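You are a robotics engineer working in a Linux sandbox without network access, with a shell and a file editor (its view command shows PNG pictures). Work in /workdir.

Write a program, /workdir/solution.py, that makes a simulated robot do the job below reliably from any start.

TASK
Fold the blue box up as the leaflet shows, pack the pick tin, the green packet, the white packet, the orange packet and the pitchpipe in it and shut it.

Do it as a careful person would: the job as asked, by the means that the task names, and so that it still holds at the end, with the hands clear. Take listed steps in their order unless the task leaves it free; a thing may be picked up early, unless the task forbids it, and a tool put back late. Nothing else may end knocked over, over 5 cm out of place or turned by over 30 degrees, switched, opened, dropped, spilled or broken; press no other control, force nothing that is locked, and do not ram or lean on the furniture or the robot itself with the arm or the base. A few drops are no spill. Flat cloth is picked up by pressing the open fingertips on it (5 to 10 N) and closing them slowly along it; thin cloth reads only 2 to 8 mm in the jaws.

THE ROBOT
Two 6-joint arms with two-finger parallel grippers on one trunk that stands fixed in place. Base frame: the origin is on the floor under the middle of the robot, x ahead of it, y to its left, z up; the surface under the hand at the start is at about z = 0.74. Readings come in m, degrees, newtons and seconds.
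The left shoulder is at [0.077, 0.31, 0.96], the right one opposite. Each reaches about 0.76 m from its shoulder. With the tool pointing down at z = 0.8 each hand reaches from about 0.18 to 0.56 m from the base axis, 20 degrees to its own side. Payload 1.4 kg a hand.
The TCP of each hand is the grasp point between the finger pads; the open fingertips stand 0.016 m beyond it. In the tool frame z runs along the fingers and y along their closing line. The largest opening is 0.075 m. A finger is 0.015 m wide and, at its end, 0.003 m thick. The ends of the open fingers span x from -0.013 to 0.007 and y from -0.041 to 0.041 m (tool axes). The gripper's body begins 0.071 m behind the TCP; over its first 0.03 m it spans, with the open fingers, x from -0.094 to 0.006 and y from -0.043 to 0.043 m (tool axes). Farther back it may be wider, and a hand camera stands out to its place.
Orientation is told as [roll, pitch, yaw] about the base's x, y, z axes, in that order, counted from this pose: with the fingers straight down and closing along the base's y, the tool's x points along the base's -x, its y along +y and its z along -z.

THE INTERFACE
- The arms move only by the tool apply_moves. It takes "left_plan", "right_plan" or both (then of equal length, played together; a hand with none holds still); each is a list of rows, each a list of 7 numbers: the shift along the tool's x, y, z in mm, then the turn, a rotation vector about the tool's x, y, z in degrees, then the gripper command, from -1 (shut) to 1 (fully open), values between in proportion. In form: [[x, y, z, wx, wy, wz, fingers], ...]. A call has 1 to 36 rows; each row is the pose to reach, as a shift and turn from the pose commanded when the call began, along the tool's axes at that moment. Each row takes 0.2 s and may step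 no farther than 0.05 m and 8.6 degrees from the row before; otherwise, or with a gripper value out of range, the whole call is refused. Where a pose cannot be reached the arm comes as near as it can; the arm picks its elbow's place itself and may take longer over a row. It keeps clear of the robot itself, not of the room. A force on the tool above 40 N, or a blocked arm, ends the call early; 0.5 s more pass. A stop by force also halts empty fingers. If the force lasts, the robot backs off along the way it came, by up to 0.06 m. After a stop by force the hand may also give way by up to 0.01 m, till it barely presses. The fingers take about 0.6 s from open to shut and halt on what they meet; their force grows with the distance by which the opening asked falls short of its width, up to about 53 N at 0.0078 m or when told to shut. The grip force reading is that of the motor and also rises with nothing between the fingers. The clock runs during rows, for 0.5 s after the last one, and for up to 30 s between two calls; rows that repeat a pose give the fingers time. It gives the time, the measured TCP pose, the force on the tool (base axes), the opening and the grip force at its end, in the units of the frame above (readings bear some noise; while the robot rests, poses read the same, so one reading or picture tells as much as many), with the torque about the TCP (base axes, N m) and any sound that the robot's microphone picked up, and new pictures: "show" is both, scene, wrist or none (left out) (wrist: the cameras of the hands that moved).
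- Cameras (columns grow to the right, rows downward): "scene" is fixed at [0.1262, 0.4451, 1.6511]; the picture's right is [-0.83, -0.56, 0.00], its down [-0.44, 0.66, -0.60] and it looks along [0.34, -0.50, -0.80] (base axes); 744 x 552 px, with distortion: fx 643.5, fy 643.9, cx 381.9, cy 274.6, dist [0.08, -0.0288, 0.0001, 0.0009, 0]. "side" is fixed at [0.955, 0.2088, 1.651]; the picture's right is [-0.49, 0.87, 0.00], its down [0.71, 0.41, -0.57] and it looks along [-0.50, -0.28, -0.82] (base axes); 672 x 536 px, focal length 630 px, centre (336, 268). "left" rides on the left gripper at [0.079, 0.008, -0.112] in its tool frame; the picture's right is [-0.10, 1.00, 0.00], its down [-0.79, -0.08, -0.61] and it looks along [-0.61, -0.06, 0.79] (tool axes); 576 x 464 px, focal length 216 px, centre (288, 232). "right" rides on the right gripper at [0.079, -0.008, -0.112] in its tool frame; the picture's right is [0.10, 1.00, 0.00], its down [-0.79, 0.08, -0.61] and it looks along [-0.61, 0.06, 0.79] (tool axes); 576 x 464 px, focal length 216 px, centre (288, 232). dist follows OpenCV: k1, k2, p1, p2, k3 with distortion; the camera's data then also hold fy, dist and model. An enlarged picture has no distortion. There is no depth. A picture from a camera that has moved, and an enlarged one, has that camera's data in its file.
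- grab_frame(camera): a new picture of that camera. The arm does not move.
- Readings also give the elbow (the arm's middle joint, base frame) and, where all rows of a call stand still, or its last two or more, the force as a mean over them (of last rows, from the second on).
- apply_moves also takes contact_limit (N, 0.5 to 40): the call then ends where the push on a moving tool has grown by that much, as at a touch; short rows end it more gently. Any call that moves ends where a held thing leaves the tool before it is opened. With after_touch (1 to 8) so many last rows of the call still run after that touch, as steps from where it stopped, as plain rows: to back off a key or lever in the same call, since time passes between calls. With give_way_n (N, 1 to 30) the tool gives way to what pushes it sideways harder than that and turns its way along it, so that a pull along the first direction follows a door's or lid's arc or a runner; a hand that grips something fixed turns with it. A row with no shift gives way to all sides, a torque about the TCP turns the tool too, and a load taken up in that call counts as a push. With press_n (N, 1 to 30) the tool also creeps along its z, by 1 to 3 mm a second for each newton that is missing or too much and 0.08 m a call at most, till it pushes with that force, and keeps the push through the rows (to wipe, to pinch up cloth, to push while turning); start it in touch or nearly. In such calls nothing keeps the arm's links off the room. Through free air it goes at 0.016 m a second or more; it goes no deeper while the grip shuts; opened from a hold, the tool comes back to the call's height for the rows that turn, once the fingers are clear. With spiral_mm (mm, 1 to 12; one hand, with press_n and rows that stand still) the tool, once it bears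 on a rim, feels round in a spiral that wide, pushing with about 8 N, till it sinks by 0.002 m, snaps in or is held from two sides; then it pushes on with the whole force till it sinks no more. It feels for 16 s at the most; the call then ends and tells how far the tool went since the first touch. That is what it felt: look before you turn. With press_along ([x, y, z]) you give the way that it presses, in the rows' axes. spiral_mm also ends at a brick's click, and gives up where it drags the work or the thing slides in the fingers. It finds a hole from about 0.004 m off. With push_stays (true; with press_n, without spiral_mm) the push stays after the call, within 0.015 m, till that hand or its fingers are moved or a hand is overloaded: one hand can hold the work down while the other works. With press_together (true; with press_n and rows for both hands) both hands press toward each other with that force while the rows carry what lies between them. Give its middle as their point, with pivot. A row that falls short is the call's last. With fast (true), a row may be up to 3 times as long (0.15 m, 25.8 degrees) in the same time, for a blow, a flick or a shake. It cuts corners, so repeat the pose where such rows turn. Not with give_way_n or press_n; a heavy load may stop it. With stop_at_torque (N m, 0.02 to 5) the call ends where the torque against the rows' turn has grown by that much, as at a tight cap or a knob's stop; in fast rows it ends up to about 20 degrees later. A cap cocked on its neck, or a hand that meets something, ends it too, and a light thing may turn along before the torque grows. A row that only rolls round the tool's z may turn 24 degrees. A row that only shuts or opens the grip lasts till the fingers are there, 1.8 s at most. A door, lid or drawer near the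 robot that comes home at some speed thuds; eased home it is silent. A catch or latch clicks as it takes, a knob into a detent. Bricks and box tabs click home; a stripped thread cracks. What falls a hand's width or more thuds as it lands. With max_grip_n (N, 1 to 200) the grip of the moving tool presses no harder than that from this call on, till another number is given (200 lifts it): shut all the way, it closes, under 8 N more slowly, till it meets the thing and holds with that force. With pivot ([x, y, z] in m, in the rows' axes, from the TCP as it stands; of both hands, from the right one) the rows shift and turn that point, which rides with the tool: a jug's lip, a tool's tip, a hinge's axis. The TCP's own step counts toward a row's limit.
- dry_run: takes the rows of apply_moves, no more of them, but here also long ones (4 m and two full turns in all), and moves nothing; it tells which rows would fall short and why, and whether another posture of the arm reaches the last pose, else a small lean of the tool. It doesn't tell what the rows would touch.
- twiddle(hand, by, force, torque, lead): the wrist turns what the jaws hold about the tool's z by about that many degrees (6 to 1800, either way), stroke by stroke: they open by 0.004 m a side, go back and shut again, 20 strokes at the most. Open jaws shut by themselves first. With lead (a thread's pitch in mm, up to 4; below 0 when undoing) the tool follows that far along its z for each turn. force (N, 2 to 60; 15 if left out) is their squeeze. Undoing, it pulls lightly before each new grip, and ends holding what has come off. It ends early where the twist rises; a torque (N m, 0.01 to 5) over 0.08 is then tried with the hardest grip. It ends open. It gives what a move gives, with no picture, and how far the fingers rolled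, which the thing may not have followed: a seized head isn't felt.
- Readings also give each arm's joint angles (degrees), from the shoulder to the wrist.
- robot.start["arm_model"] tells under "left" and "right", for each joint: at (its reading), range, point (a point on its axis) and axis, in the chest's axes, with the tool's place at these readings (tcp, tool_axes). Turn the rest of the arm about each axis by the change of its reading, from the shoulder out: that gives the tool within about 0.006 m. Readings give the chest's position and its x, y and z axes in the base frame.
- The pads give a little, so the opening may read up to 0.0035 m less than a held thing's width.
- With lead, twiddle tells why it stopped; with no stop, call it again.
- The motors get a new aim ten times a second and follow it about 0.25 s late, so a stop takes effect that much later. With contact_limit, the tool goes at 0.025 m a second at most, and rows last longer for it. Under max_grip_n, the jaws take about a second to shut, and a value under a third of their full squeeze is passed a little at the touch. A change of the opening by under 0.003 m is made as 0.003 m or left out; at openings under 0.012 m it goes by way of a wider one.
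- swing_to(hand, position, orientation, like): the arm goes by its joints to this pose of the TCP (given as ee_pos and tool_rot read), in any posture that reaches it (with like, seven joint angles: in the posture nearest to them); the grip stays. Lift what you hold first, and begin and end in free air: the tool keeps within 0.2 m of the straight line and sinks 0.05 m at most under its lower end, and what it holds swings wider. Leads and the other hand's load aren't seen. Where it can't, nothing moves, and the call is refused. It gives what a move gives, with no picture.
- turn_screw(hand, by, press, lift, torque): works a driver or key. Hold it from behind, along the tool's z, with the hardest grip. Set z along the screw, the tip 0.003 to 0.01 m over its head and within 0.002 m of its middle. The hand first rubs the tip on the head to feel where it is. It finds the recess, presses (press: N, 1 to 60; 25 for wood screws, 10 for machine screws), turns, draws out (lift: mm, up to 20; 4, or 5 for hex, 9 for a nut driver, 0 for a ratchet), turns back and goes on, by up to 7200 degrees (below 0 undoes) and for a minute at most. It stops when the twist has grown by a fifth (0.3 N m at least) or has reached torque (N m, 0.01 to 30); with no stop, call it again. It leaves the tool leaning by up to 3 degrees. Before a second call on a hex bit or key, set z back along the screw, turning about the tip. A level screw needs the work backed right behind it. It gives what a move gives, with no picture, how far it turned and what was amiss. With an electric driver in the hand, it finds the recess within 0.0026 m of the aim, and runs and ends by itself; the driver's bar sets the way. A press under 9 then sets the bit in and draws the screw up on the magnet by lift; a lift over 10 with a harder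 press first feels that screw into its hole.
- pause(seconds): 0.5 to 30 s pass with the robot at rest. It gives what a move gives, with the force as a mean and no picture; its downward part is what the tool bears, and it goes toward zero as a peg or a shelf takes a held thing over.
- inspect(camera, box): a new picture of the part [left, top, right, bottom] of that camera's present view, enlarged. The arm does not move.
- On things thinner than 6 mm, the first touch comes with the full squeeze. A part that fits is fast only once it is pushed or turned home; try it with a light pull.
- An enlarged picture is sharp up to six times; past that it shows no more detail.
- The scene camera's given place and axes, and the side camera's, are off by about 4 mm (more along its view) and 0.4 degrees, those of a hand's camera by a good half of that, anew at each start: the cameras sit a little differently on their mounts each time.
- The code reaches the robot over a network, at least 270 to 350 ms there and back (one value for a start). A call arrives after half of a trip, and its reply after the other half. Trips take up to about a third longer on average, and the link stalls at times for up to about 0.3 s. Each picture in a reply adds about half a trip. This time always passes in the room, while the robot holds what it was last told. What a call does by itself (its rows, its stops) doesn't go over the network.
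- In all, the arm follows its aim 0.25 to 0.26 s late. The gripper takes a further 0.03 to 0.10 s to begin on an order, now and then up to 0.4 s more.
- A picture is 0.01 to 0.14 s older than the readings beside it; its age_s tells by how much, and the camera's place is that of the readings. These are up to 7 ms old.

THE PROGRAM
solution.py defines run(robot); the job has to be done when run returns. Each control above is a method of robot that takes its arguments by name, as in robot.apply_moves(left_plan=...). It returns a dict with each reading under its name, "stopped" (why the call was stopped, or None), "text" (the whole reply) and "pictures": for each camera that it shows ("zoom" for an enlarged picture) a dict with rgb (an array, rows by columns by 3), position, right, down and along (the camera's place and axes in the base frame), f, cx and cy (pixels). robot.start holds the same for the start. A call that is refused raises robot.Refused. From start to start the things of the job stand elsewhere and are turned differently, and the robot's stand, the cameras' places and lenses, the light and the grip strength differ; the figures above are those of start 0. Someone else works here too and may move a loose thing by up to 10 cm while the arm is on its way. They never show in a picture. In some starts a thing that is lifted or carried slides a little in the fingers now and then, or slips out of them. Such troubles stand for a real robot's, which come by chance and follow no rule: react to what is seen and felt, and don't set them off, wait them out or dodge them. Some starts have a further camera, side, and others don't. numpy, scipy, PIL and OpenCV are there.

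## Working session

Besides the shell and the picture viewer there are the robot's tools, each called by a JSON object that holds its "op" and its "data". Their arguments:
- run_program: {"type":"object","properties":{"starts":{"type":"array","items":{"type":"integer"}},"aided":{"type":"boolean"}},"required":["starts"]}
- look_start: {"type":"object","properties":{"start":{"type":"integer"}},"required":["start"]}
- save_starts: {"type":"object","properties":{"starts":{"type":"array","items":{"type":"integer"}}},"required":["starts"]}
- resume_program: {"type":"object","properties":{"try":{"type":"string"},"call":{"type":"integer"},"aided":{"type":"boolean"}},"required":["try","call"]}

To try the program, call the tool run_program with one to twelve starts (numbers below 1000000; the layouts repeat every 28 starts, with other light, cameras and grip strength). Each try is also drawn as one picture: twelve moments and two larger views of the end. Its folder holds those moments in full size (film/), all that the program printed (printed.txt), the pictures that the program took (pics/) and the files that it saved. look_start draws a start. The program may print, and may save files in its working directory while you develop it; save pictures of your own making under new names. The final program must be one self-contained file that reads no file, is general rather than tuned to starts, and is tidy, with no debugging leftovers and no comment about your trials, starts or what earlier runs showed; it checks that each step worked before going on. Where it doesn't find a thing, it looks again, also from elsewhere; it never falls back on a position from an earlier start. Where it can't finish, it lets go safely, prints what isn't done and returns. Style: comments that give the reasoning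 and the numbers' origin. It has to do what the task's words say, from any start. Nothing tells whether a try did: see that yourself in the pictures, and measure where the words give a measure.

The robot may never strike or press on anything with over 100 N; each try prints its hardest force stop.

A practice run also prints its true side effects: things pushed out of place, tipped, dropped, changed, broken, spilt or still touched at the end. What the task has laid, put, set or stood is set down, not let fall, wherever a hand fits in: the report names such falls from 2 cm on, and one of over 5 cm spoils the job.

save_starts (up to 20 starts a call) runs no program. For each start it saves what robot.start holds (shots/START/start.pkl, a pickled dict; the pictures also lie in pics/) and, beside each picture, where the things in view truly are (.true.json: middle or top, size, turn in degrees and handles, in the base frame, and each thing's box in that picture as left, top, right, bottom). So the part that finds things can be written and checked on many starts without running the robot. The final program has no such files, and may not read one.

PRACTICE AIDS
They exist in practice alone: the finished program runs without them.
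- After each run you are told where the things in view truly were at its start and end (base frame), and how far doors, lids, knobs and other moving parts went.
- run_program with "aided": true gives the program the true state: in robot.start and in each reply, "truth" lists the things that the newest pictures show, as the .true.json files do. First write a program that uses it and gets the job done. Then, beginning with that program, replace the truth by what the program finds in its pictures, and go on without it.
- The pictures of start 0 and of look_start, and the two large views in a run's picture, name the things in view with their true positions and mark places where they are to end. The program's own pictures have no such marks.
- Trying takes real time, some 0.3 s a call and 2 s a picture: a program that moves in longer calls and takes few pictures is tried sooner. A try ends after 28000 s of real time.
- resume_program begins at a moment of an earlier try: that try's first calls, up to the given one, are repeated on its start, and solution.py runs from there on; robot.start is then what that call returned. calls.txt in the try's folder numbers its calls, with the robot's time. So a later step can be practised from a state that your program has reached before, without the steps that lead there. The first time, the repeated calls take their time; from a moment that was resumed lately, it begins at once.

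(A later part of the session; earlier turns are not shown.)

{"op": "resume_program", "data": {"try": "097_start97", "call": 456, "aided": true}}

```text
start 97: the program ran to its end; ended at 915 s after 50 calls; force stops 0; side effects: none; picture: runs/099_start97/film.png
truly, at the start (base frame, m): blue box middle [0.414, -0.221, 0.741], turned -102.0 degrees; pick tin middle [0.296, 0.082, 0.748], turned -151.0 degrees; blue box inside top [0.415, -0.221, 0.743], turned -102.0 degrees; green packet middle [0.434, 0.068, 0.749], turned -38.0 degrees; white packet middle [0.564, 0.088, 0.748], turned -156.0 degrees; orange packet middle [0.305, -0.413, 0.75], turned 160.0 degrees; pitchpipe middle [0.421, -0.441, 0.748], turned 162.0 degrees; hand brush middle [0.405, 0.285, 0.889], turned -88.0 degrees; blue box right side middle [0.391, -0.328, 0.741], turned to 0.0 degrees (shut 90.0, open 0.0); blue box right front ear middle [0.296, -0.308, 0.741], turned to -0.0 degrees (shut 90.0, open 0.0); sponge middle [0.402, 0.575, 0.866]; blue box right back ear middle [0.483, -0.348, 0.741], turned to 0.0 degrees (shut 90.0, open 0.0); blue box front wall middle [0.321, -0.201, 0.741], turned to -0.0 degrees (shut 90.0, open 0.0); blue box wall top middle [0.294, -0.195, 0.741], turned to -0.0 degrees (shut 90.0, open 0.0); blue box inner wall middle [0.268, -0.19, 0.741], turned to -0.0 degrees (shut 90.0, open 0.0); blue box back wall middle [0.507, -0.241, 0.741], turned to -0.0 degrees (shut 90.0, open 0.0)
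truly, at the end (base frame, m): blue box middle [0.326, -0.138, 0.741], turned -94.0 degrees; pick tin middle [0.365, -0.104, 0.751], turned -94.0 degrees; blue box inside top [0.328, -0.138, 0.743], turned -94.0 degrees; green packet middle [0.309, -0.088, 0.752], turned 177.0 degrees; white packet middle [0.304, -0.134, 0.751], turned 176.0 degrees; orange packet middle [0.3, -0.185, 0.753], turned 176.0 degrees; pitchpipe middle [0.36, -0.181, 0.751], turned 160.0 degrees; blue box left front ear middle [0.261, -0.076, 0.765], turned to 89.6 degrees (shut 90.0, open 0.0); blue box wall top middle [0.257, -0.133, 0.788], turned to 92.0 degrees (shut 90.0, open 0.0); blue box left side middle [0.332, -0.051, 0.765], turned to 89.8 degrees (shut 90.0, open 0.0); blue box right front ear middle [0.254, -0.19, 0.765], turned to 89.6 degrees (shut 90.0, open 0.0); blue box front wall middle [0.254, -0.133, 0.765], turned to 89.4 degrees (shut 90.0, open 0.0); blue box inner wall middle [0.261, -0.133, 0.765], turned to 87.1 degrees (shut 90.0, open 0.0); blue box right side middle [0.32, -0.224, 0.765], turned to 89.8 degrees (shut 90.0, open 0.0); blue box left back ear middle [0.398, -0.082, 0.765], turned to 89.3 degrees (shut 90.0, open 0.0); blue box right back ear middle [0.39, -0.202, 0.765], turned to 89.1 degrees (shut 90.0, open 0.0)
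truly, parts that move: blue box right side turns from 90 (shut) to 0 (open) degrees: 0 at the start, 0 to 152 on the way, 89.8 at the end; blue box right front ear turns from 90 (shut) to 0 (open) degrees: -0 at the start, -49.1 to 153.2 on the way, 89.6 at the end; blue box right back ear turns from 90 (shut) to 0 (open) degrees: 0 at the start, -49.1 to 158.9 on the way, 89.1 at the end; blue box front wall turns from 90 (shut) to 0 (open) degrees: -0 at the start, -0 to 90.5 on the way, 89.4 at the end; blue box wall top turns from 90 (shut) to 0 (open) degrees: -0 at the start, -0 to 92.7 on the way, 92 at the end; blue box inner wall turns from 90 (shut) to 0 (open) degrees: -0 at the start, -0 to 111.4 on the way, 87.1 at the end; blue box back wall turns from 90 (shut) to 0 (open) degrees: -0 at the start, -0.4 to 85 on the way, 11.6 at the end; blue box left front ear turns from 90 (shut) to 0 (open) degrees: -0 at the start, -38.5 to 162 on the way, 89.6 at the end
NOT DONE exp: the lid has not come along
```

```bash
cd /workdir; cut -c1-260 runs/098_start98/log.txt | grep -av "^4[0-9][0-9] swing_lid.*box(" ; cut -c1-260 runs/099_start97/log.txt| grep -av "^4[0-9][0-9] swing_lid.*box("; python3 - <<'E'
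import cv2,numpy as np
rows=[]
for r in ('098_start98',):
    for p,box in (('sw',None),('sr',None)):
        ims=[cv2.imread(f'/workdir/runs/{r}/{p}{k}.png') for k in range(9)]
        if p=='sw': ims=[cv2.resize(i[130:370,130:370],(400,400),interpolation=cv2.INTER_CUBIC) for i in ims]
        else: ims=[cv2.resize(i[0:400,88:488],(400,400)) for i in ims]
        rows+= [np.hstack(ims[1:5]),np.hstack(ims[5:9])]
cv2.imwrite('/workdir/v/a.png',np.vstack(rows))
E
```

```text
{'floor': 0, 'front': 89, 'top': 93, 'inner': 90, 'back': 11, 'lid': 0, 'flap': 64, 'left side': 89, 'left front ear': 91, 'left back ear': 91, 'left wing': 89, 'right side': 90, 'right front ear': 88, 'right back ear': 91, 'right wing': 90}
406 LOOK swing_lid:2047 3p 0.3s 719/671 e(-2,-1)1.5 s(-5,6)1
   [274.9 -34.9  53.9] want [272.4 -34.   53.5] [8.2, 1.3, -1.8] {'lbe': 91, 'back': 12, 'flap': 69, 'lw': 93, 'rw': 91} [13.5, 50.6, 0.0, 76.8, 22.4, 72.2, -74.4]
   [268.2 -34.3  56. ] want [263.2 -34.   55.2] [5.7, 0.9, -0.5] {'lbe': 91, 'back': 12, 'flap': 78, 'lw': 93, 'rw': 91} [13.8, 48.8, 0.0, 79.9, 20.7, 72.5, -74.4]
   [248.  -33.6  91.8] want [243.3 -34.   91. ] [5.8, -0.1, 0.0] {'lbe': 91, 'back': 12, 'flap': 78, 'lw': 93, 'rw': 91} [14.7, 41.1, 0.0, 84.8, 23.0, 73.1, -73.7]
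   [209.  -33.7 136.6] want [204.1 -34.  135.3] [6.9, 0.6, 0.8] {'lbe': 91, 'back': 12, 'flap': 75, 'lw': 93, 'rw': 91, 'lid': 2} [16.3, 29.9, 0.0, 92.4, 26.5, 73.7, -72.2]
   [148.3 -32.7 175.8] want [141.2 -34.  174.5] [5.0, 0.6, 0.2] {'lbe': 91, 'back': 12, 'flap': 72, 'lw': 93, 'rw': 91, 'lid': 5} [19.7, 15.1, 0.0, 104.6, 27.9, 75.5, -69.4]
   [ 67.5 -31.8 189.4] want [ 60.9 -34.  186.1] [4.1, 1.5, 2.0] {'lbe': 91, 'back': 12, 'flap': 83, 'lw': 93, 'rw': 91, 'lid': 10} [26.0, -1.6, 0.0, 120.8, 26.7, 79.0, -63.9]
   [  6.4 -32.4 174.2] want [  2.6 -34.  171.8] [3.2, 0.6, 1.8] {'lbe': 91, 'back': 12, 'flap': 89, 'lw': 93, 'rw': 91, 'lid': 13} [33.4, -13.1, 0.0, 134.9, 22.4, 83.6, -58.2]
   [-35.1 -34.5 145. ] want [-34.4 -34.  145.8] [2.7, 1.0, 0.5] {'lbe': 91, 'back': 36, 'flap': 89, 'lw': 93, 'rw': 91, 'lid': 13} [41.4, -19.7, 0.0, 147.8, 14.3, 90.0, -53.0]
   [-50.2 -35.2 125.8] want [-49.6 -34.  126. ] [1.9, 1.1, 1.8] {'lbe': 91, 'back': 36, 'flap': 89, 'lw': 93, 'rw': 91, 'lid': 13} [45.7, -20.7, 0.0, 154.3, 7.6, 93.8, -50.7]
448 LOOK swing_lid:2054 3p 10.5s 746/656 e(-0,-0)1.5 s(-8,7)1 top:97(90) inner:95(89) back:36(36) lid:5(13) flap:62(89)
>> NOT DONE exp: the lid has not come along
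449 let_go:1160 l(-76,123,76)w30F(1,-1,0) box(-0,-0,1)1/0 
450 let_go:1160 r(-55,-37,112)w30F(2,3,0) box(-0,-0,1)1/0 
451 rise:1028 box(-0,-0,1)1/0 
{'floor': 0, 'front': 89, 'top': 89, 'inner': 90, 'back': 11, 'lid': 0, 'flap': 62, 'left side': 89, 'left front ear': 88, 'left back ear': 88, 'left wing': 99, 'right side': 91, 'right front ear': 87, 'right back ear': 88, 'right wing': 87}
461 LOOK swing_lid:2047 3p 0.3s 704/617 e(-6,2)-0.7 s(-7,-3)2 inner:95(87)
   [274.4 -35.3  51.9] want [273.4 -34.   53.6] [5.9, 0.6, -0.9] {'lbe': 91, 'back': 10, 'flap': 68, 'lid': 0, 'lw': 98, 'rw': 88} [9.4, 50.2, 0.0, 78.3, 27.0, 73.0, -73.6]
   [267.2 -34.9  55.7] want [264.3 -34.   55.6] [6.0, 0.4, -1.0] {'lbe': 91, 'back': 10, 'flap': 76, 'lid': 0, 'lw': 98, 'rw': 88} [9.7, 47.9, 0.0, 82.2, 24.5, 73.1, -73.6]
   [249.3 -35.2  89.6] want [244.5 -34.   91.2] [6.3, 0.5, -0.6] {'lbe': 91, 'back': 10, 'flap': 74, 'lid': 0, 'lw': 98, 'rw': 88} [10.2, 40.9, 0.0, 86.1, 27.5, 73.5, -73.3]
   [208.2 -35.8 136.1] want [204.6 -34.  135.4] [2.0, -0.4, -1.8] {'lbe': 91, 'back': 10, 'flap': 74, 'lid': 3, 'lw': 98, 'rw': 88} [11.4, 28.9, 0.0, 94.5, 30.9, 73.9, -72.1]
   [146.6 -32.7 177.4] want [141.6 -34.  174.8] [0.8, 0.2, -1.0] {'lbe': 91, 'back': 10, 'flap': 74, 'lid': 6, 'lw': 98, 'rw': 88} [14.4, 13.6, 0.0, 106.3, 33.2, 75.2, -69.4]
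   [ 65.  -33.8 188.2] want [ 61.1 -34.  186.6] [3.2, 0.2, 0.6] {'lbe': 91, 'back': 12, 'flap': 74, 'lid': 6, 'lw': 98, 'rw': 88} [19.3, -3.4, 0.0, 122.2, 33.6, 77.7, -64.9]
   [  1.9 -33.9 172.2] want [  2.7 -34.  172.3] [2.7, 1.1, 0.7] {'lbe': 91, 'back': 12, 'flap': 74, 'lid': 6, 'lw': 98, 'rw': 88} [25.9, -16.3, 0.0, 136.9, 30.1, 81.7, -59.4]
   [-34.4 -32.1 147. ] want [-34.4 -34.  146.4] [1.8, 0.2, 0.5] {'lbe': 91, 'back': 12, 'flap': 74, 'lid': 6, 'lw': 98, 'rw': 88} [33.8, -24.7, 0.0, 150.2, 21.2, 88.1, -54.3]
   [-50.1 -31.9 127.9] want [-49.7 -34.  126.5] [2.5, 1.1, 0.7] {'lbe': 91, 'back': 12, 'flap': 74, 'lid': 6, 'lw': 98, 'rw': 88} [38.1, -26.9, 0.0, 157.2, 14.8, 91.7, -51.9]
500 swing_lid:2053 r(-58,-34,115)w0F(0,0,1) box(-8,3,1)-1/0 
503 LOOK swing_lid:2054 3p 10.8s 657/584 e(-5,1)-1.0 s(-10,-1)2 inner:95(87) back:11(12) lid:0(6) flap:63(74)
>> NOT DONE exp: the lid has not come along
504 let_go:1160 l(-75,123,76)w30F(0,-2,-1) box(-5,1,1)-1/0 
505 let_go:1160 r(-55,-36,115)w30F(1,-1,2) box(-5,1,1)-1/0 
506 rise:1028 box(-5,1,1)-1/0 
```

View /workdir/v/a.png

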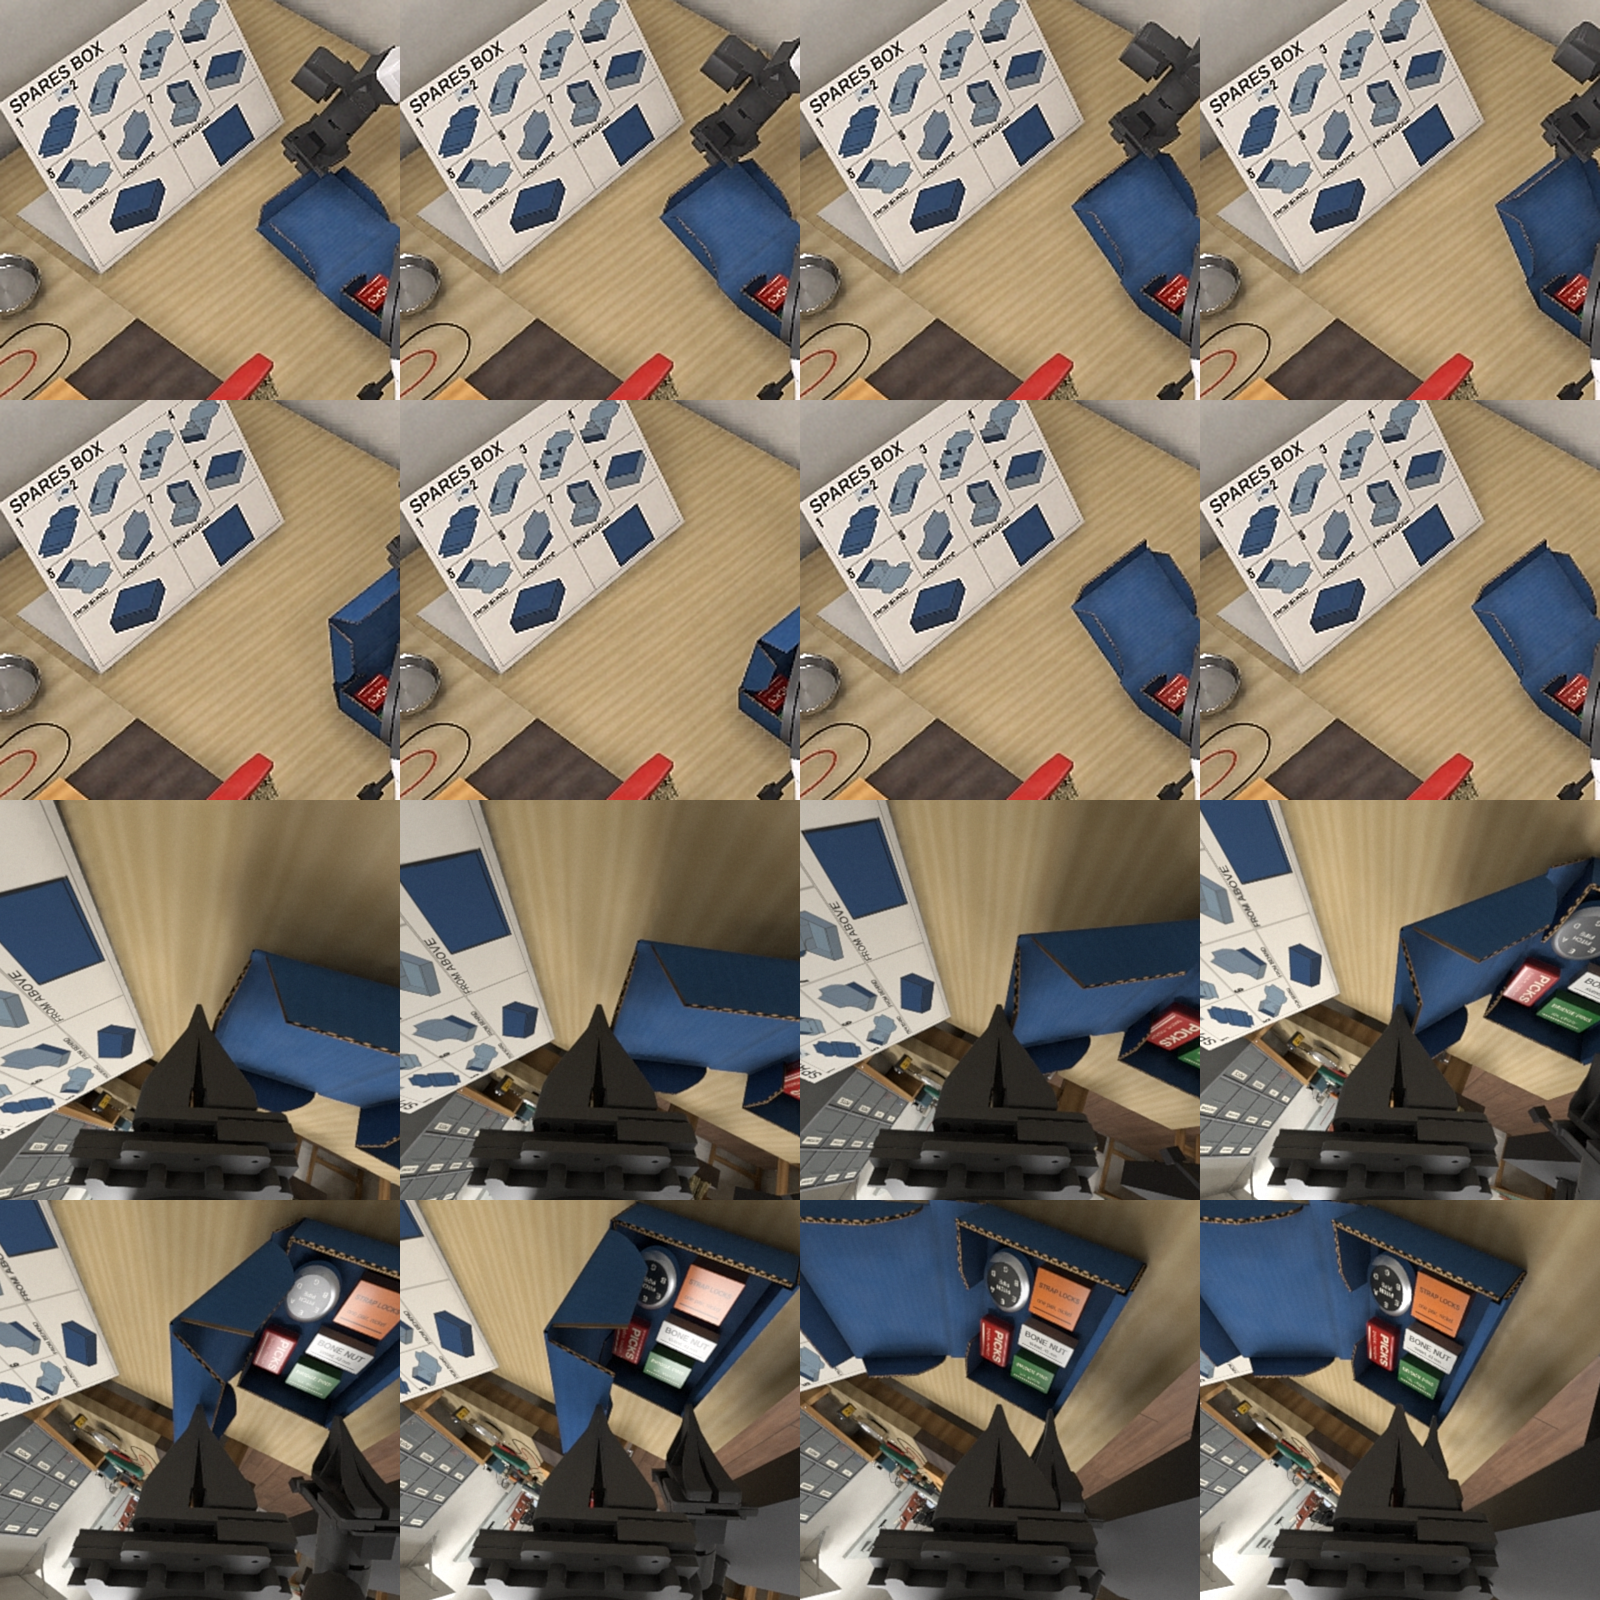

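```bash
cd /workdir; for d in runs/097_start{86,102,109,111,84,87,89,93,96}; do echo "== $d"; grep -a "tuck_flap:20\(78\|79\|80\|83\|86\|87\|90\)\|press_lid" $d/log.txt | sed 's/box([^ ]* //; s/tuck_flap://; s/l([^ ]* //' | cut -c1-130; done; cat tools/u.py | head -20
```

```text
== runs/097_start86
412 2078 r(-57,-33,116)w0F(0,-1,1) flap:57 lid:61 
413 2079 r(-47,-24,121)w29F(-2,-2,0) 
414 2080 r(-48,-27,86)w30F(-8,2,3) flap:80 lid:74 
417 LOOK 2083 3p 0.5s 329/254 e(-6,-1)-1.2 s(-3,-11)3 inner:95(88) lid:73(74) flap:85(80) lfe:98(90)
418 2086 r(-54,-24,82)w29F(-3,-1,2) back:88 flap:69 lid:78 stopped in row 3 (right hand): the force on the tool passed its limit a
== runs/097_start102
467 2078 r(-56,-34,117)w0F(0,1,0) back:90 flap:57 lid:61 
468 2079 r(-47,-25,121)w29F(-2,-3,0) 
469 2080 r(-48,-26,86)w30F(-15,-3,8) flap:87 lid:73 
473 LOOK 2083 4p 0.7s 340/293 e(-1,6)1.4 s(-5,-17)3 lid:72(73) flap:91(87) lfe:98(90) rbe:83(91)
474 2086 r(-39,-22,71)w29F(-2,-2,3) flap:130 
475 2087 r(-52,-20,58)w33F(1,2,-2) flap:103 lid:82 
477 2090 r(-53,-20,63)w33F(-2,0,1) flap:93 lid:84 back:88 
478 press_lid:2095 r(-57,-22,51)w33F(-1,-3,14) flap:88 lid:92 
479 press_lid:2096 
== runs/097_start109
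453 2078 r(-55,-34,115)w0F(1,1,-1) flap:61 lid:61 
454 2079 r(-47,-24,119)w29F(-3,-2,0) 
455 2080 r(-37,-24,94)w30F(-4,-1,2) flap:110 lid:67 
459 LOOK 2083 4p 0.7s 505/441 e(-1,7)0.2 s(-9,-3)2 top:98(92) lid:64(67) flap:117(110)
460 2086 r(-39,-22,71)w29F(-1,1,4) flap:124 lid:73 
461 2087 r(-50,-19,61)w32F(0,1,4) flap:95 lid:82 
463 2090 r(-51,-19,63)w32F(-3,-1,1) flap:92 lid:86 
464 press_lid:2095 r(-58,-21,50)w32F(1,-3,13) flap:87 lid:93 
465 press_lid:2096 
== runs/097_start111
468 2078 r(-53,-33,115)w0F(1,0,1) flap:62 lid:61 
469 2079 r(-48,-24,118)w29F(-1,-3,0) 
470 2080 r(-38,-23,94)w29F(-4,0,1) flap:108 lid:66 
474 LOOK 2083 4p 0.8s 432/352 e(-3,-2)-0.3 s(-6,-6)2 top:96(90) lid:65(66) flap:115(108) lfe:97(90)
475 2086 r(-41,-21,69)w29F(-4,0,4) flap:123 lid:74 
476 2087 r(-50,-18,60)w33F(-2,-1,-1) flap:96 lid:80 
478 2090 r(-51,-18,64)w33F(-2,-1,2) flap:93 lid:84 back:88 
479 press_lid:2095 r(-58,-22,49)w33F(1,1,8) flap:89 lid:91 
480 press_lid:2096 flap:87 
== runs/097_start84
380 2078 r(-56,-34,117)w0F(-1,0,0) flap:57 lid:61 
381 2079 r(-48,-24,121)w29F(-3,-2,0) 
382 2080 r(-39,-25,94)w29F(-7,-2,3) flap:106 lid:68 
385 LOOK 2083 3p 0.6s 344/277 e(-0,-2)-0.2 s(-8,-11)2 top:97(90) lid:65(68) flap:115(106) lfe:97(90)
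386 2086 r(-46,-21,67)w29F(-5,-1,3) flap:122 lid:81 
387 2087 r(-50,-20,61)w34F(1,0,-1) back:88 flap:93 lid:83 
389 2090 r(-52,-20,64)w34F(0,0,1) flap:91 lid:86 
390 press_lid:2095 r(-57,-23,51)w34F(0,-2,19) flap:87 lid:93 
391 press_lid:2096 rbe:90 
== runs/097_start87
409 2078 r(-55,-35,114)w0F(0,0,1) flap:60 lid:62 
410 2079 r(-48,-24,120)w29F(-2,-2,-1) 
411 2080 r(-38,-24,94)w29F(-3,1,0) flap:115 lid:68 
414 LOOK 2083 3p 0.5s 305/265 e(-2,-1)-0.3 s(-12,-11)1 inner:95(89) lid:66(68) flap:122(115)
415 2086 r(-39,-23,72)w29F(-1,0,4) flap:128 lid:72 
416 2087 r(-51,-20,58)w33F(0,-1,-1) back:88 flap:98 lid:84 
418 2090 r(-53,-20,62)w33F(-2,-3,1) flap:91 lid:86 
419 press_lid:2095 r(-61,-22,50)w33F(0,-2,16) flap:86 lid:94 lbe:90 
420 press_lid:2096 rbe:90 
== runs/097_start89
427 2078 r(-56,-34,114)w0F(0,0,2) flap:64 lid:61 
428 2079 r(-47,-23,118)w29F(0,-2,0) 
429 2080 r(-39,-26,93)w29F(-6,-2,2) flap:112 lid:68 
432 LOOK 2083 3p 0.5s 298/271 e(-1,1)0.8 s(-7,-3)2 lid:68(68) flap:117(112) rfe:99(90)
433 2086 r(-41,-23,71)w29F(-3,0,4) flap:123 lid:74 
434 2087 r(-50,-19,61)w35F(3,3,0) back:88 flap:94 lid:83 
436 2090 r(-52,-19,63)w35F(-1,-1,0) lid:86 
437 press_lid:2095 r(-59,-22,48)w35F(0,-2,2) flap:86 lid:94 
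438 press_lid:2096 lbe:90 
== runs/097_start93
533 2078 r(-57,-33,117)w0F(1,-2,1) flap:58 lid:62 
534 2079 r(-48,-24,121)w29F(-2,-2,-1) 
535 2080 r(-43,-27,90)w29F(-6,-1,2) flap:104 lid:71 
539 LOOK 2083 4p 0.8s 460/368 e(1,-0)0.6 s(-8,8)1 lid:71(71) flap:109(104)
540 2086 r(-48,-23,63)w29F(-9,-1,6) flap:119 lid:84 
541 2087 r(-50,-19,60)w33F(-1,0,0) back:88 flap:96 
543 2090 r(-51,-19,64)w33F(-2,-2,1) lid:86 
544 press_lid:2095 r(-59,-22,51)w33F(-1,-3,13) flap:86 lid:93 
545 press_lid:2096 
== runs/097_start96
475 2078 r(-56,-35,114)w0F(-1,-1,1) back:90 flap:59 
476 2079 r(-51,-27,113)w29F(-2,-3,0) flap:66 
477 2080 r(-40,-31,90)w29F(-6,-1,1) flap:116 lid:70 
480 LOOK 2083 3p 0.6s 304/240 e(25,2)0.5 s(-9,-1)-1 lid:68(70) flap:106(116) lfe:98(90)
481 2086 r(-39,-26,71)w29F(-2,-1,4) flap:131 lid:74 
482 2087 r(-51,-19,59)w35F(-1,0,-2) back:89 flap:104 lid:84 
484 2090 r(-53,-19,61)w35F(-3,-2,1) flap:90 lid:87 
485 press_lid:2095 r(-57,-20,52)w35F(1,-3,24) flap:88 lid:92 
486 press_lid:2096 
import json,glob,pickle,numpy as np,cv2
def loadpic(png):
    p=json.load(open(png[:-4]+'.json'))
    for k in('position','right','down','along'): p[k]=np.array(p[k])
    p['rgb']=cv2.imread(png)[:,:,::-1].copy()
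    return p
def proj(p,X):
    d=np.asarray(X,float)-p['position']
    z=d@p['along']; x=d@p['right']/z; y=d@p['down']/z
    if p.get('dist') is not None:
        k1,k2,p1,p2,k3=p['dist']; r=x*x+y*y; s=1+r*(k1+r*(k2+r*k3))
        x,y=x*s+2*p1*x*y+p2*(r+2*x*x), y*s+p1*(r+2*y*y)+2*p2*x*y
    return np.stack([p['f']*x+p['cx'],p.get('fy',p['f'])*y+p['cy']],-1)
def mosaic(pics,X):
    out=np.zeros(X.shape[:2]+(3,),np.uint8)
    for p in pics:
        uv=proj(p,X).astype(np.float32)-0.5
        h,w=p['rgb'].shape[:2]
        m=(uv[...,0]>1)&(uv[...,0]<w-2)&(uv[...,1]>1)&(uv[...,1]<h-2)
        im=cv2.remap(p['rgb'],uv[...,0],uv[...,1],cv2.INTER_CUBIC)
```

```bash
cd /workdir; sed -n 1,260p src/50_place.py; cat runs/097_start103/log.txt | cut -c1-220
```

```text
# --------------------------------------------------------------------------- the workplace

# What stands around the table, as blocks in the frame at its front right corner (m), measured in
# views from above and made 8 mm larger for the error of that frame.
ROOM = [((0, 0, -0.05), (0.8, 0.7, -0.005)),  # the table itself, which the tips may come close to
        ((-0.1, -0.2, -0.7), (1, 0, 1)),  # the wall
        ((0.03, 0.715, -0.7), (1, 1.5, 0.115)),  # the bench
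        ((0.137, 0.67, 0.105), (0.193, 0.97, 0.195)),  # the brush that overhangs the bench
        ((0.53, 0.1, 0), (0.8, 0.65, 0.3))]  # the leaflet
# Where the fingers come down beside the flat blank, for its sides and for the lid's wings.
LANES = {'side': rectangle(-20, 45, -165, 165) * MM, 'wing': rectangle(95, 155, -165, 165) * MM}
# Where the flat blank is pressed to drag it: on its ears. A larger panel would spread the push,
# and with it the table's friction, so widely that the fingers slip when they turn the blank.
PRESS_POINTS = np.array([(x, y, CARD + 2) for x in (-96, 93) for y in (-109, 109)])
# How a thing is taken: the tip stands in `frame`, which lies under the thing's middle, and `rim`
# holds points around the thing's underside in that frame.
Grip = collections.namedtuple('Grip', 'hand tip frame rim')


def distance_map(plan, outlines):
    """For each cell of a plan, how far it is from the nearest outline (m)."""
    return cv2.distanceTransform(np.uint8(plan.draw(outlines) < 0.3), cv2.DIST_L2, 5) * plan.cell


class Workplace:
    """What is known of the table, the box and the things, and the moves that all steps share."""

    def __init__(self, robot):
        self.hands = Hands(robot)
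        self.eyes = Eyes(robot, self.hands)
        self.table = self.box = None
        # Out to the left, an arm is out of the fixed cameras' way wherever they hang.
        self.parked = {'left': Tip((100, 540, 995), yaw=50), 'right': Tip((260, -270, 1000), yaw=25)}
        self.station = None  # the frame at which the box is to lie for the present step
        self.doubts = {}  # for each crease that has been worked since the last look: its range
        self.places = {}  # the frames of the things
        self.laid, self.packed = set(), set()  # which of them have been put in the box, and are done with

    def move_box(self, box):
        """Note where the box is, and with it what has been put in."""
        for thing in self.laid & self.places.keys():
            self.places[thing] = box.frame @ inverse(self.box.frame) @ self.places[thing]
        self.box = box

    # ---- moving

    def blocks(self, without=None):
        return ([(self.table, *block) for block in ROOM] + self.box.blocks()
                + [thing.block(frame) for thing, frame in self.places.items() if thing != without])

    def go(self, step=30, turn=8, dwell=0.0, grip=None, holding=False, frame=None, **ways):
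        self.hands.go(self.box.frame if frame is None else frame, ways, step, turn, dwell, grip, holding)

    def travel(self, frame=None, **goals):
        self.hands.travel(self.box.frame if frame is None else frame, goals, self.blocks())

    def travel_alone(self, frame=None, **goals):
        """Travel, and park a hand that has no goal where it is out of the way and of the picture."""
        frame = self.box.frame if frame is None else frame
        self.travel(frame, **{h: goals.get(h) or self.parked[h].but(carry=inverse(frame)) for h in HANDS})

    def approach(self, **goals):
        """Bring the hands over their work, and see that nothing has been moved meanwhile."""
        before = self.box.frame
        self.travel_alone(**goals)
        if self.look() and self.things_on(self.work_area()) or self.misplaced(0.7):
            raise Trouble('something has been moved')
        if gap(before, self.box.frame)[0] > 0.008:
            self.travel(**goals)

    def bear(self, frame, tips, force):
        """Press shut fingers on the flat card, and learn from it how high they truly are."""
        self.go(frame=frame, step=10, **{h: [tip.shifted(0, 0, 14), tip, tip.pressing(force)]
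                                         for h, tip in tips.items()})
        for hand in tips:
            self.eyes.feel(hand, TABLE + CARD * MM)

    def let_go(self):
        """Open the jaws a little where they are, and take the hands up."""
        for hand in HANDS:
            with contextlib.suppress(Trouble):
                self.hands.grip(hand, min(OPEN, self.hands.width(hand) + 30))
        self.hands.rise(TABLE + 0.2)

    def until(self, what, done, attempt, tries=5):
        """Repeat an attempt until the pictures show that it has worked."""
        for _ in range(tries):
            if done():
                return
            try:
                self.settle()
                attempt()
            except Trouble as trouble:
                print(f'Could not {what} ({trouble}); looking again.')
                self.let_go()
            self.look(step_back=True)
        if not done():
            raise Trouble(f'could not {what}')

    # ---- looking

    def angle(self, crease):
        return self.box.angles.get(crease, 0.0)

    def expect(self, creases):
        """Note what a move should do to some creases: (likely, least, most) for each."""
        for name, (likely, *span) in creases.items():
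            self.box, self.doubts[name] = creased(self.box, name, likely), span

    def over_blank(self):
        """A frame at the flat blank's middle, or as near to it as the hands reach."""
        middle = apply(self.box.frame, [0.058, 0, 0])
        return on_table(min(middle[0], 0.5), middle[1], heading(self.table))

    def tour(self):
        """Views of the blank from postures like those of the work, spread over each joint's range."""
        views, frame = self.eyes.views(()), self.over_blank()
        for (x, y, z), (nod, tilt), yaw, aside in (((-140, 150, 170), (12, 0), -25, 0),
                                                   ((-190, 112, 75), (-3, 8), -80, 0),
                                                   ((-70, 110, 75), (-12, 25), -35, -60),
                                                   ((40, 130, 90), (-28, 15), 0, 0),
                                                   ((-110, 140, 100), (0, 10), 15, -50),
                                                   ((-50, 70, 80), (-15, 20), -10, 90)):
            tips = {h: Tip((x, s * y + aside, z), (nod, s * tilt), s * yaw) for h, s in SIGN.items()}
            if not all(self.has_room(h, [(tip, frame)], 0.015, ease=45) for h, tip in tips.items()):
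                continue
            try:
                self.travel(frame, **tips)
            except Trouble:
                continue  # the other views are enough
            views += [self.eyes.view(hand) for hand in HANDS]
        return views + self.eyes.views(())

    def survey(self):
        """Find the table, the blank and the things, and learn the errors of cameras and joints."""
        for hands in ((), ['right'], HANDS):
            self.hands.rise(1.04)
            self.hands.travel(np.eye(4), self.parked, [])
            views = self.eyes.views(hands)
            self.table = find_table(views)
            self.box = find_box(views, Box(on_table(0.45, 0), {}), 0.35, 180)
            views = self.tour()
            self.eyes.forget()
            self.box = self.eyes.fit(views, self.box, {}, (25, 18, 12, 8, 5, 3, 2), learn=True)
            # Had the blank been moved meanwhile, the views before and after would not both agree.
            if all(met > 0.7 * n - 20 for n, met in (agreement([v], self.box) for v in views)):
                break
        else:
            raise Trouble('could not find the flat blue box')
        self.table = find_table(views)
        # The right hand parks as near to the wall as it may, which leaves the left one most room.
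        self.parked['right'] = self.parked['right'].shifted(0, min(0, self.table[1, 3] / MM + 435), 0)
        for thing in THINGS:
            self.find(thing, views, least=0.8)
        tips = {h: Tip((-25, s * 62, CARD + 2), (-18, s * 16)) for h, s in SIGN.items()}
        frame = self.over_blank()
        if self.reach_for_box(tips, frame):
            self.bear(frame, tips, 14)
            self.bear(frame, tips, 6)
            self.go(frame=frame, **{h: [tip.shifted(0, 0, 60)] for h, tip in tips.items()})

    def look(self, step_back=False):
        """Bring the box's place and creases up to date, if need be also from other places. Tells
        whether one of the things has been moved."""
        def fits(box, share):
            in_view, met = agreement(views, box)
            return met > max(60, share * in_view)

        for x, y, z in ((0, 0, 0), (-60, 170, 170), (-110, 120, 220)):
            if z and step_back:
                self.travel(**{h: Tip((x, s * y, z), yaw=-s * 35) for h, s in SIGN.items()})
            views = self.eyes.views([h for h in HANDS if z or self.hands.tip(h)[2, 3] < 0.98])
            box = self.eyes.track(views, self.box, self.doubts)
            if not fits(box, 0.65):
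                box = self.eyes.track(views, find_box(views, self.box, 0.15, 45), self.doubts)
            if fits(box, 0.65):
                break
        else:
            raise Trouble('the box is not to be seen as it should be')
        if fits(box, 0.8):
            box = self.eyes.fit(views, box, {n: 3 for n, a in box.angles.items() if a > 3}, (4, 2), learn=True)
        self.move_box(box)
        self.doubts = {}
        return any([self.has_moved(thing, views) for thing in list(self.places) if thing not in self.packed])

    def ground(self, points):
        """The height at which something would lie at these points; nan beside the table's top."""
        height = np.where(self.on_top(points), TABLE, np.nan)
        for name, t in self.box.poses().items():
            if t[2, 2] > 0.9:
                local = apply(inverse(t), points)
                rise = (CARD * MM - local[..., 2]) / t[2, 2]
                over = inside(PANELS[name].outline, local[..., :2] + rise[..., None] * t[2, :2])
                height = np.where(over, points[..., 2] + rise, height)
        return height

    def on_top(self, points, margin=0.0):
        """Which points lie on the table, this far within its edges and short of the leaflet."""
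        x, y = np.moveaxis(apply(inverse(self.table), points)[..., :2], -1, 0)
        return (x > margin) & (x < 0.52 - margin) & (y > margin) & (y < 0.71 - margin)

    def find(self, thing, views, span=None, close=False, least=0.55):
        """Seek a thing within `span` of where it was, or else all over the table. In full view it
        scores 0.83 to 0.95; a corner of an arm scores under 0.5, one of the leaflet up to 0.77."""
        middle = self.places[thing][:3, 3] if span else apply(self.table, [0.26, 0.35, 0])
        frame = find_thing(views, thing, middle, span or 0.45, self.ground, close, least)
        if frame is None:
            return False
        # Its two ends look alike, so it is taken to have turned the shorter way.
        before = heading(self.places.get(thing, frame))
        turn = 0 if thing.round else wrap(heading(frame) - before, 180)
        self.places[thing] = pose(frame[:3, 3], rot_z(before + turn))
        return True

    def has_moved(self, thing, views):
        """Whether a thing is found elsewhere, after a picture has shown bare wood in its place. Views
        flatter than 37 degrees don't count: their errors are drawn out far along the table."""
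        before = self.places[thing]
        views = [v for v in views if v.joints is None or unit(v.pose[:3, 3] - before[:3, 3])[2] > 0.6]
        core = apply(before, thing.footprint(-8) + [0, 0, thing.size[2] * MM])[None]
        if (max(sample(view.shows('wood'), view.project(core)).mean() for view in views) < 0.5
                or fit_thing(views, thing, before[:3, 3], 0.008, [heading(before)])[1].max() > 0.6):
            return False
        return self.find(thing, views, 0.13) and gap(before, self.places[thing])[0] > 0.015

    def locate(self, thing, hand, look_in=True):
        """Look at a thing from where the hand is; if it is not there, look all over the table."""
        if thing in self.places:
            views = self.look_in(hand) if self.in_box(thing) and look_in else self.eyes.views([hand])
            if any(self.find(thing, views, span, close=True) for span in (0.02, 0.15)):
                return
        views = self.look_in(hand)
        for x, y, yaw, least in ((0.1, 0.16, -20, 0.8), (0.08, 0.2, 15, 0.8), (0.22, 0.17, 0, 0.6)):
            self.travel(self.table, **{h: Tip((x / MM, (0.35 + s * y) / MM, 190), (5, 0), s * yaw)
                                       for h, s in SIGN.items()})
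            views += self.eyes.views(HANDS)
            if self.find(thing, views, close=True, least=least):
                return
        raise Trouble(f'the {thing.name} is not to be seen')

    def look_in(self, hand):
        """Views with a hand's camera right above the box's floor, where no wall hides anything."""
        self.travel_alone(**{hand: Tip((28, SIGN[hand] * 8, 88), (5, SIGN[hand] * 5), width=OPEN)})
        for _ in range(3):
            views = self.eyes.views([hand])
            box = self.eyes.track(views, self.box, {})
            in_view, met = agreement(views[-1:], box)
            if met > 0.4 * in_view:  # else the hand was not quite where it was read
                self.move_box(box)
                break
        return views

    # ---- moving the things

    def has_room(self, hand, tips, margin, without=None, ease=0):
        """Whether a hand reaches all these (tip, frame) with this much room, while the other is parked."""
        blocks, other = self.blocks(without), OTHER[hand]
        parked = {other: np.r_[self.hands.needed_posture(other, self.parked[other], np.eye(4), 45), 0]}
7 tour:1206 box(2,-1,1)-1/0 
10 tour:1206 l(-76,176,76)w0F(1,-4,-1) r(-161,-33,74)w0F(3,0,0) box(2,-1,1)-1/0 
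13 tour:1206 l(13,75,74)w0F(-2,3,1) r(-74,-131,76)w0F(-3,1,0) box(2,-1,1)-1/0 
16 tour:1206 l(144,106,90)w0F(1,-2,1) r(44,-135,90)w0F(-4,-1,1) box(2,-1,1)-1/0 
19 tour:1206 l(-8,125,97)w0F(-1,1,-1) r(-115,-135,99)w0F(1,-1,0) box(2,-1,1)-1/0 
22 tour:1206 l(74,168,79)w0F(2,-3,0) r(18,36,82)w0F(-4,0,0) box(2,-1,1)-1/0 
27 rise:1028 box(-1,2,1)-0/0 
28 survey:1216 box(-1,2,1)-0/0 
34 tour:1206 box(0,3,1)-1/0 
37 tour:1206 l(-76,177,75)w0F(0,-3,-1) r(-161,-31,75)w0F(0,0,0) box(0,3,1)-1/0 
40 tour:1206 l(14,75,77)w0F(0,0,1) r(-73,-130,75)w0F(-3,1,0) box(0,3,1)-1/0 
43 tour:1206 l(144,105,90)w0F(-3,3,2) r(44,-134,91)w0F(-3,1,0) box(0,3,1)-1/0 
46 tour:1206 l(-8,125,99)w0F(0,0,-1) r(-115,-135,99)w0F(4,-1,0) box(0,3,1)-1/0 
49 tour:1206 l(74,166,78)w0F(3,-2,-1) r(18,37,81)w0F(-3,0,0) box(0,3,1)-1/0 
54 rise:1028 box(-2,2,1)-0/0 
55 survey:1216 box(-2,2,1)-0/0 
62 tour:1206 box(0,3,1)-1/0 
65 tour:1206 l(-75,177,74)w0F(1,-3,-1) r(-161,-32,74)w0F(2,-1,0) box(0,3,1)-1/0 
68 tour:1206 l(12,73,75)w0F(-2,3,0) r(-72,-131,76)w0F(-3,1,1) box(0,3,1)-1/0 
71 tour:1206 l(144,104,90)w0F(-3,4,1) r(43,-135,91)w0F(-3,1,0) box(0,3,1)-1/0 
74 tour:1206 l(-8,125,97)w0F(0,0,-1) r(-114,-134,101)w0F(4,-1,-2) box(0,3,1)-1/0 
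77 tour:1206 l(72,170,79)w0F(3,-3,-2) r(20,39,81)w0F(0,-1,2) box(0,3,1)-1/0 
SURVEY table [ 244. -433.] 0.5 box [406.  -93.6] 22 bias [-1.6  1.4] pick :-- green:-- white:-- orang:-- pitch:-- off {'left': ([ 0.4, -0.1,  0.8, -1.4,  0.8,  1.2]), 'right': ([-0.1, -0.7,  1.2, -2.4, -0. , -0.8])} m [(
>> NOT DONE survey: could not find the flat blue box
82 let_go:1160 l(68,169,78)w30F(-1,0,-1) box(0,0,1)-0/0 
83 let_go:1160 r(18,38,81)w30F(1,-1,1) box(0,0,1)-0/0 
84 rise:1028 box(0,0,1)-0/0 
```

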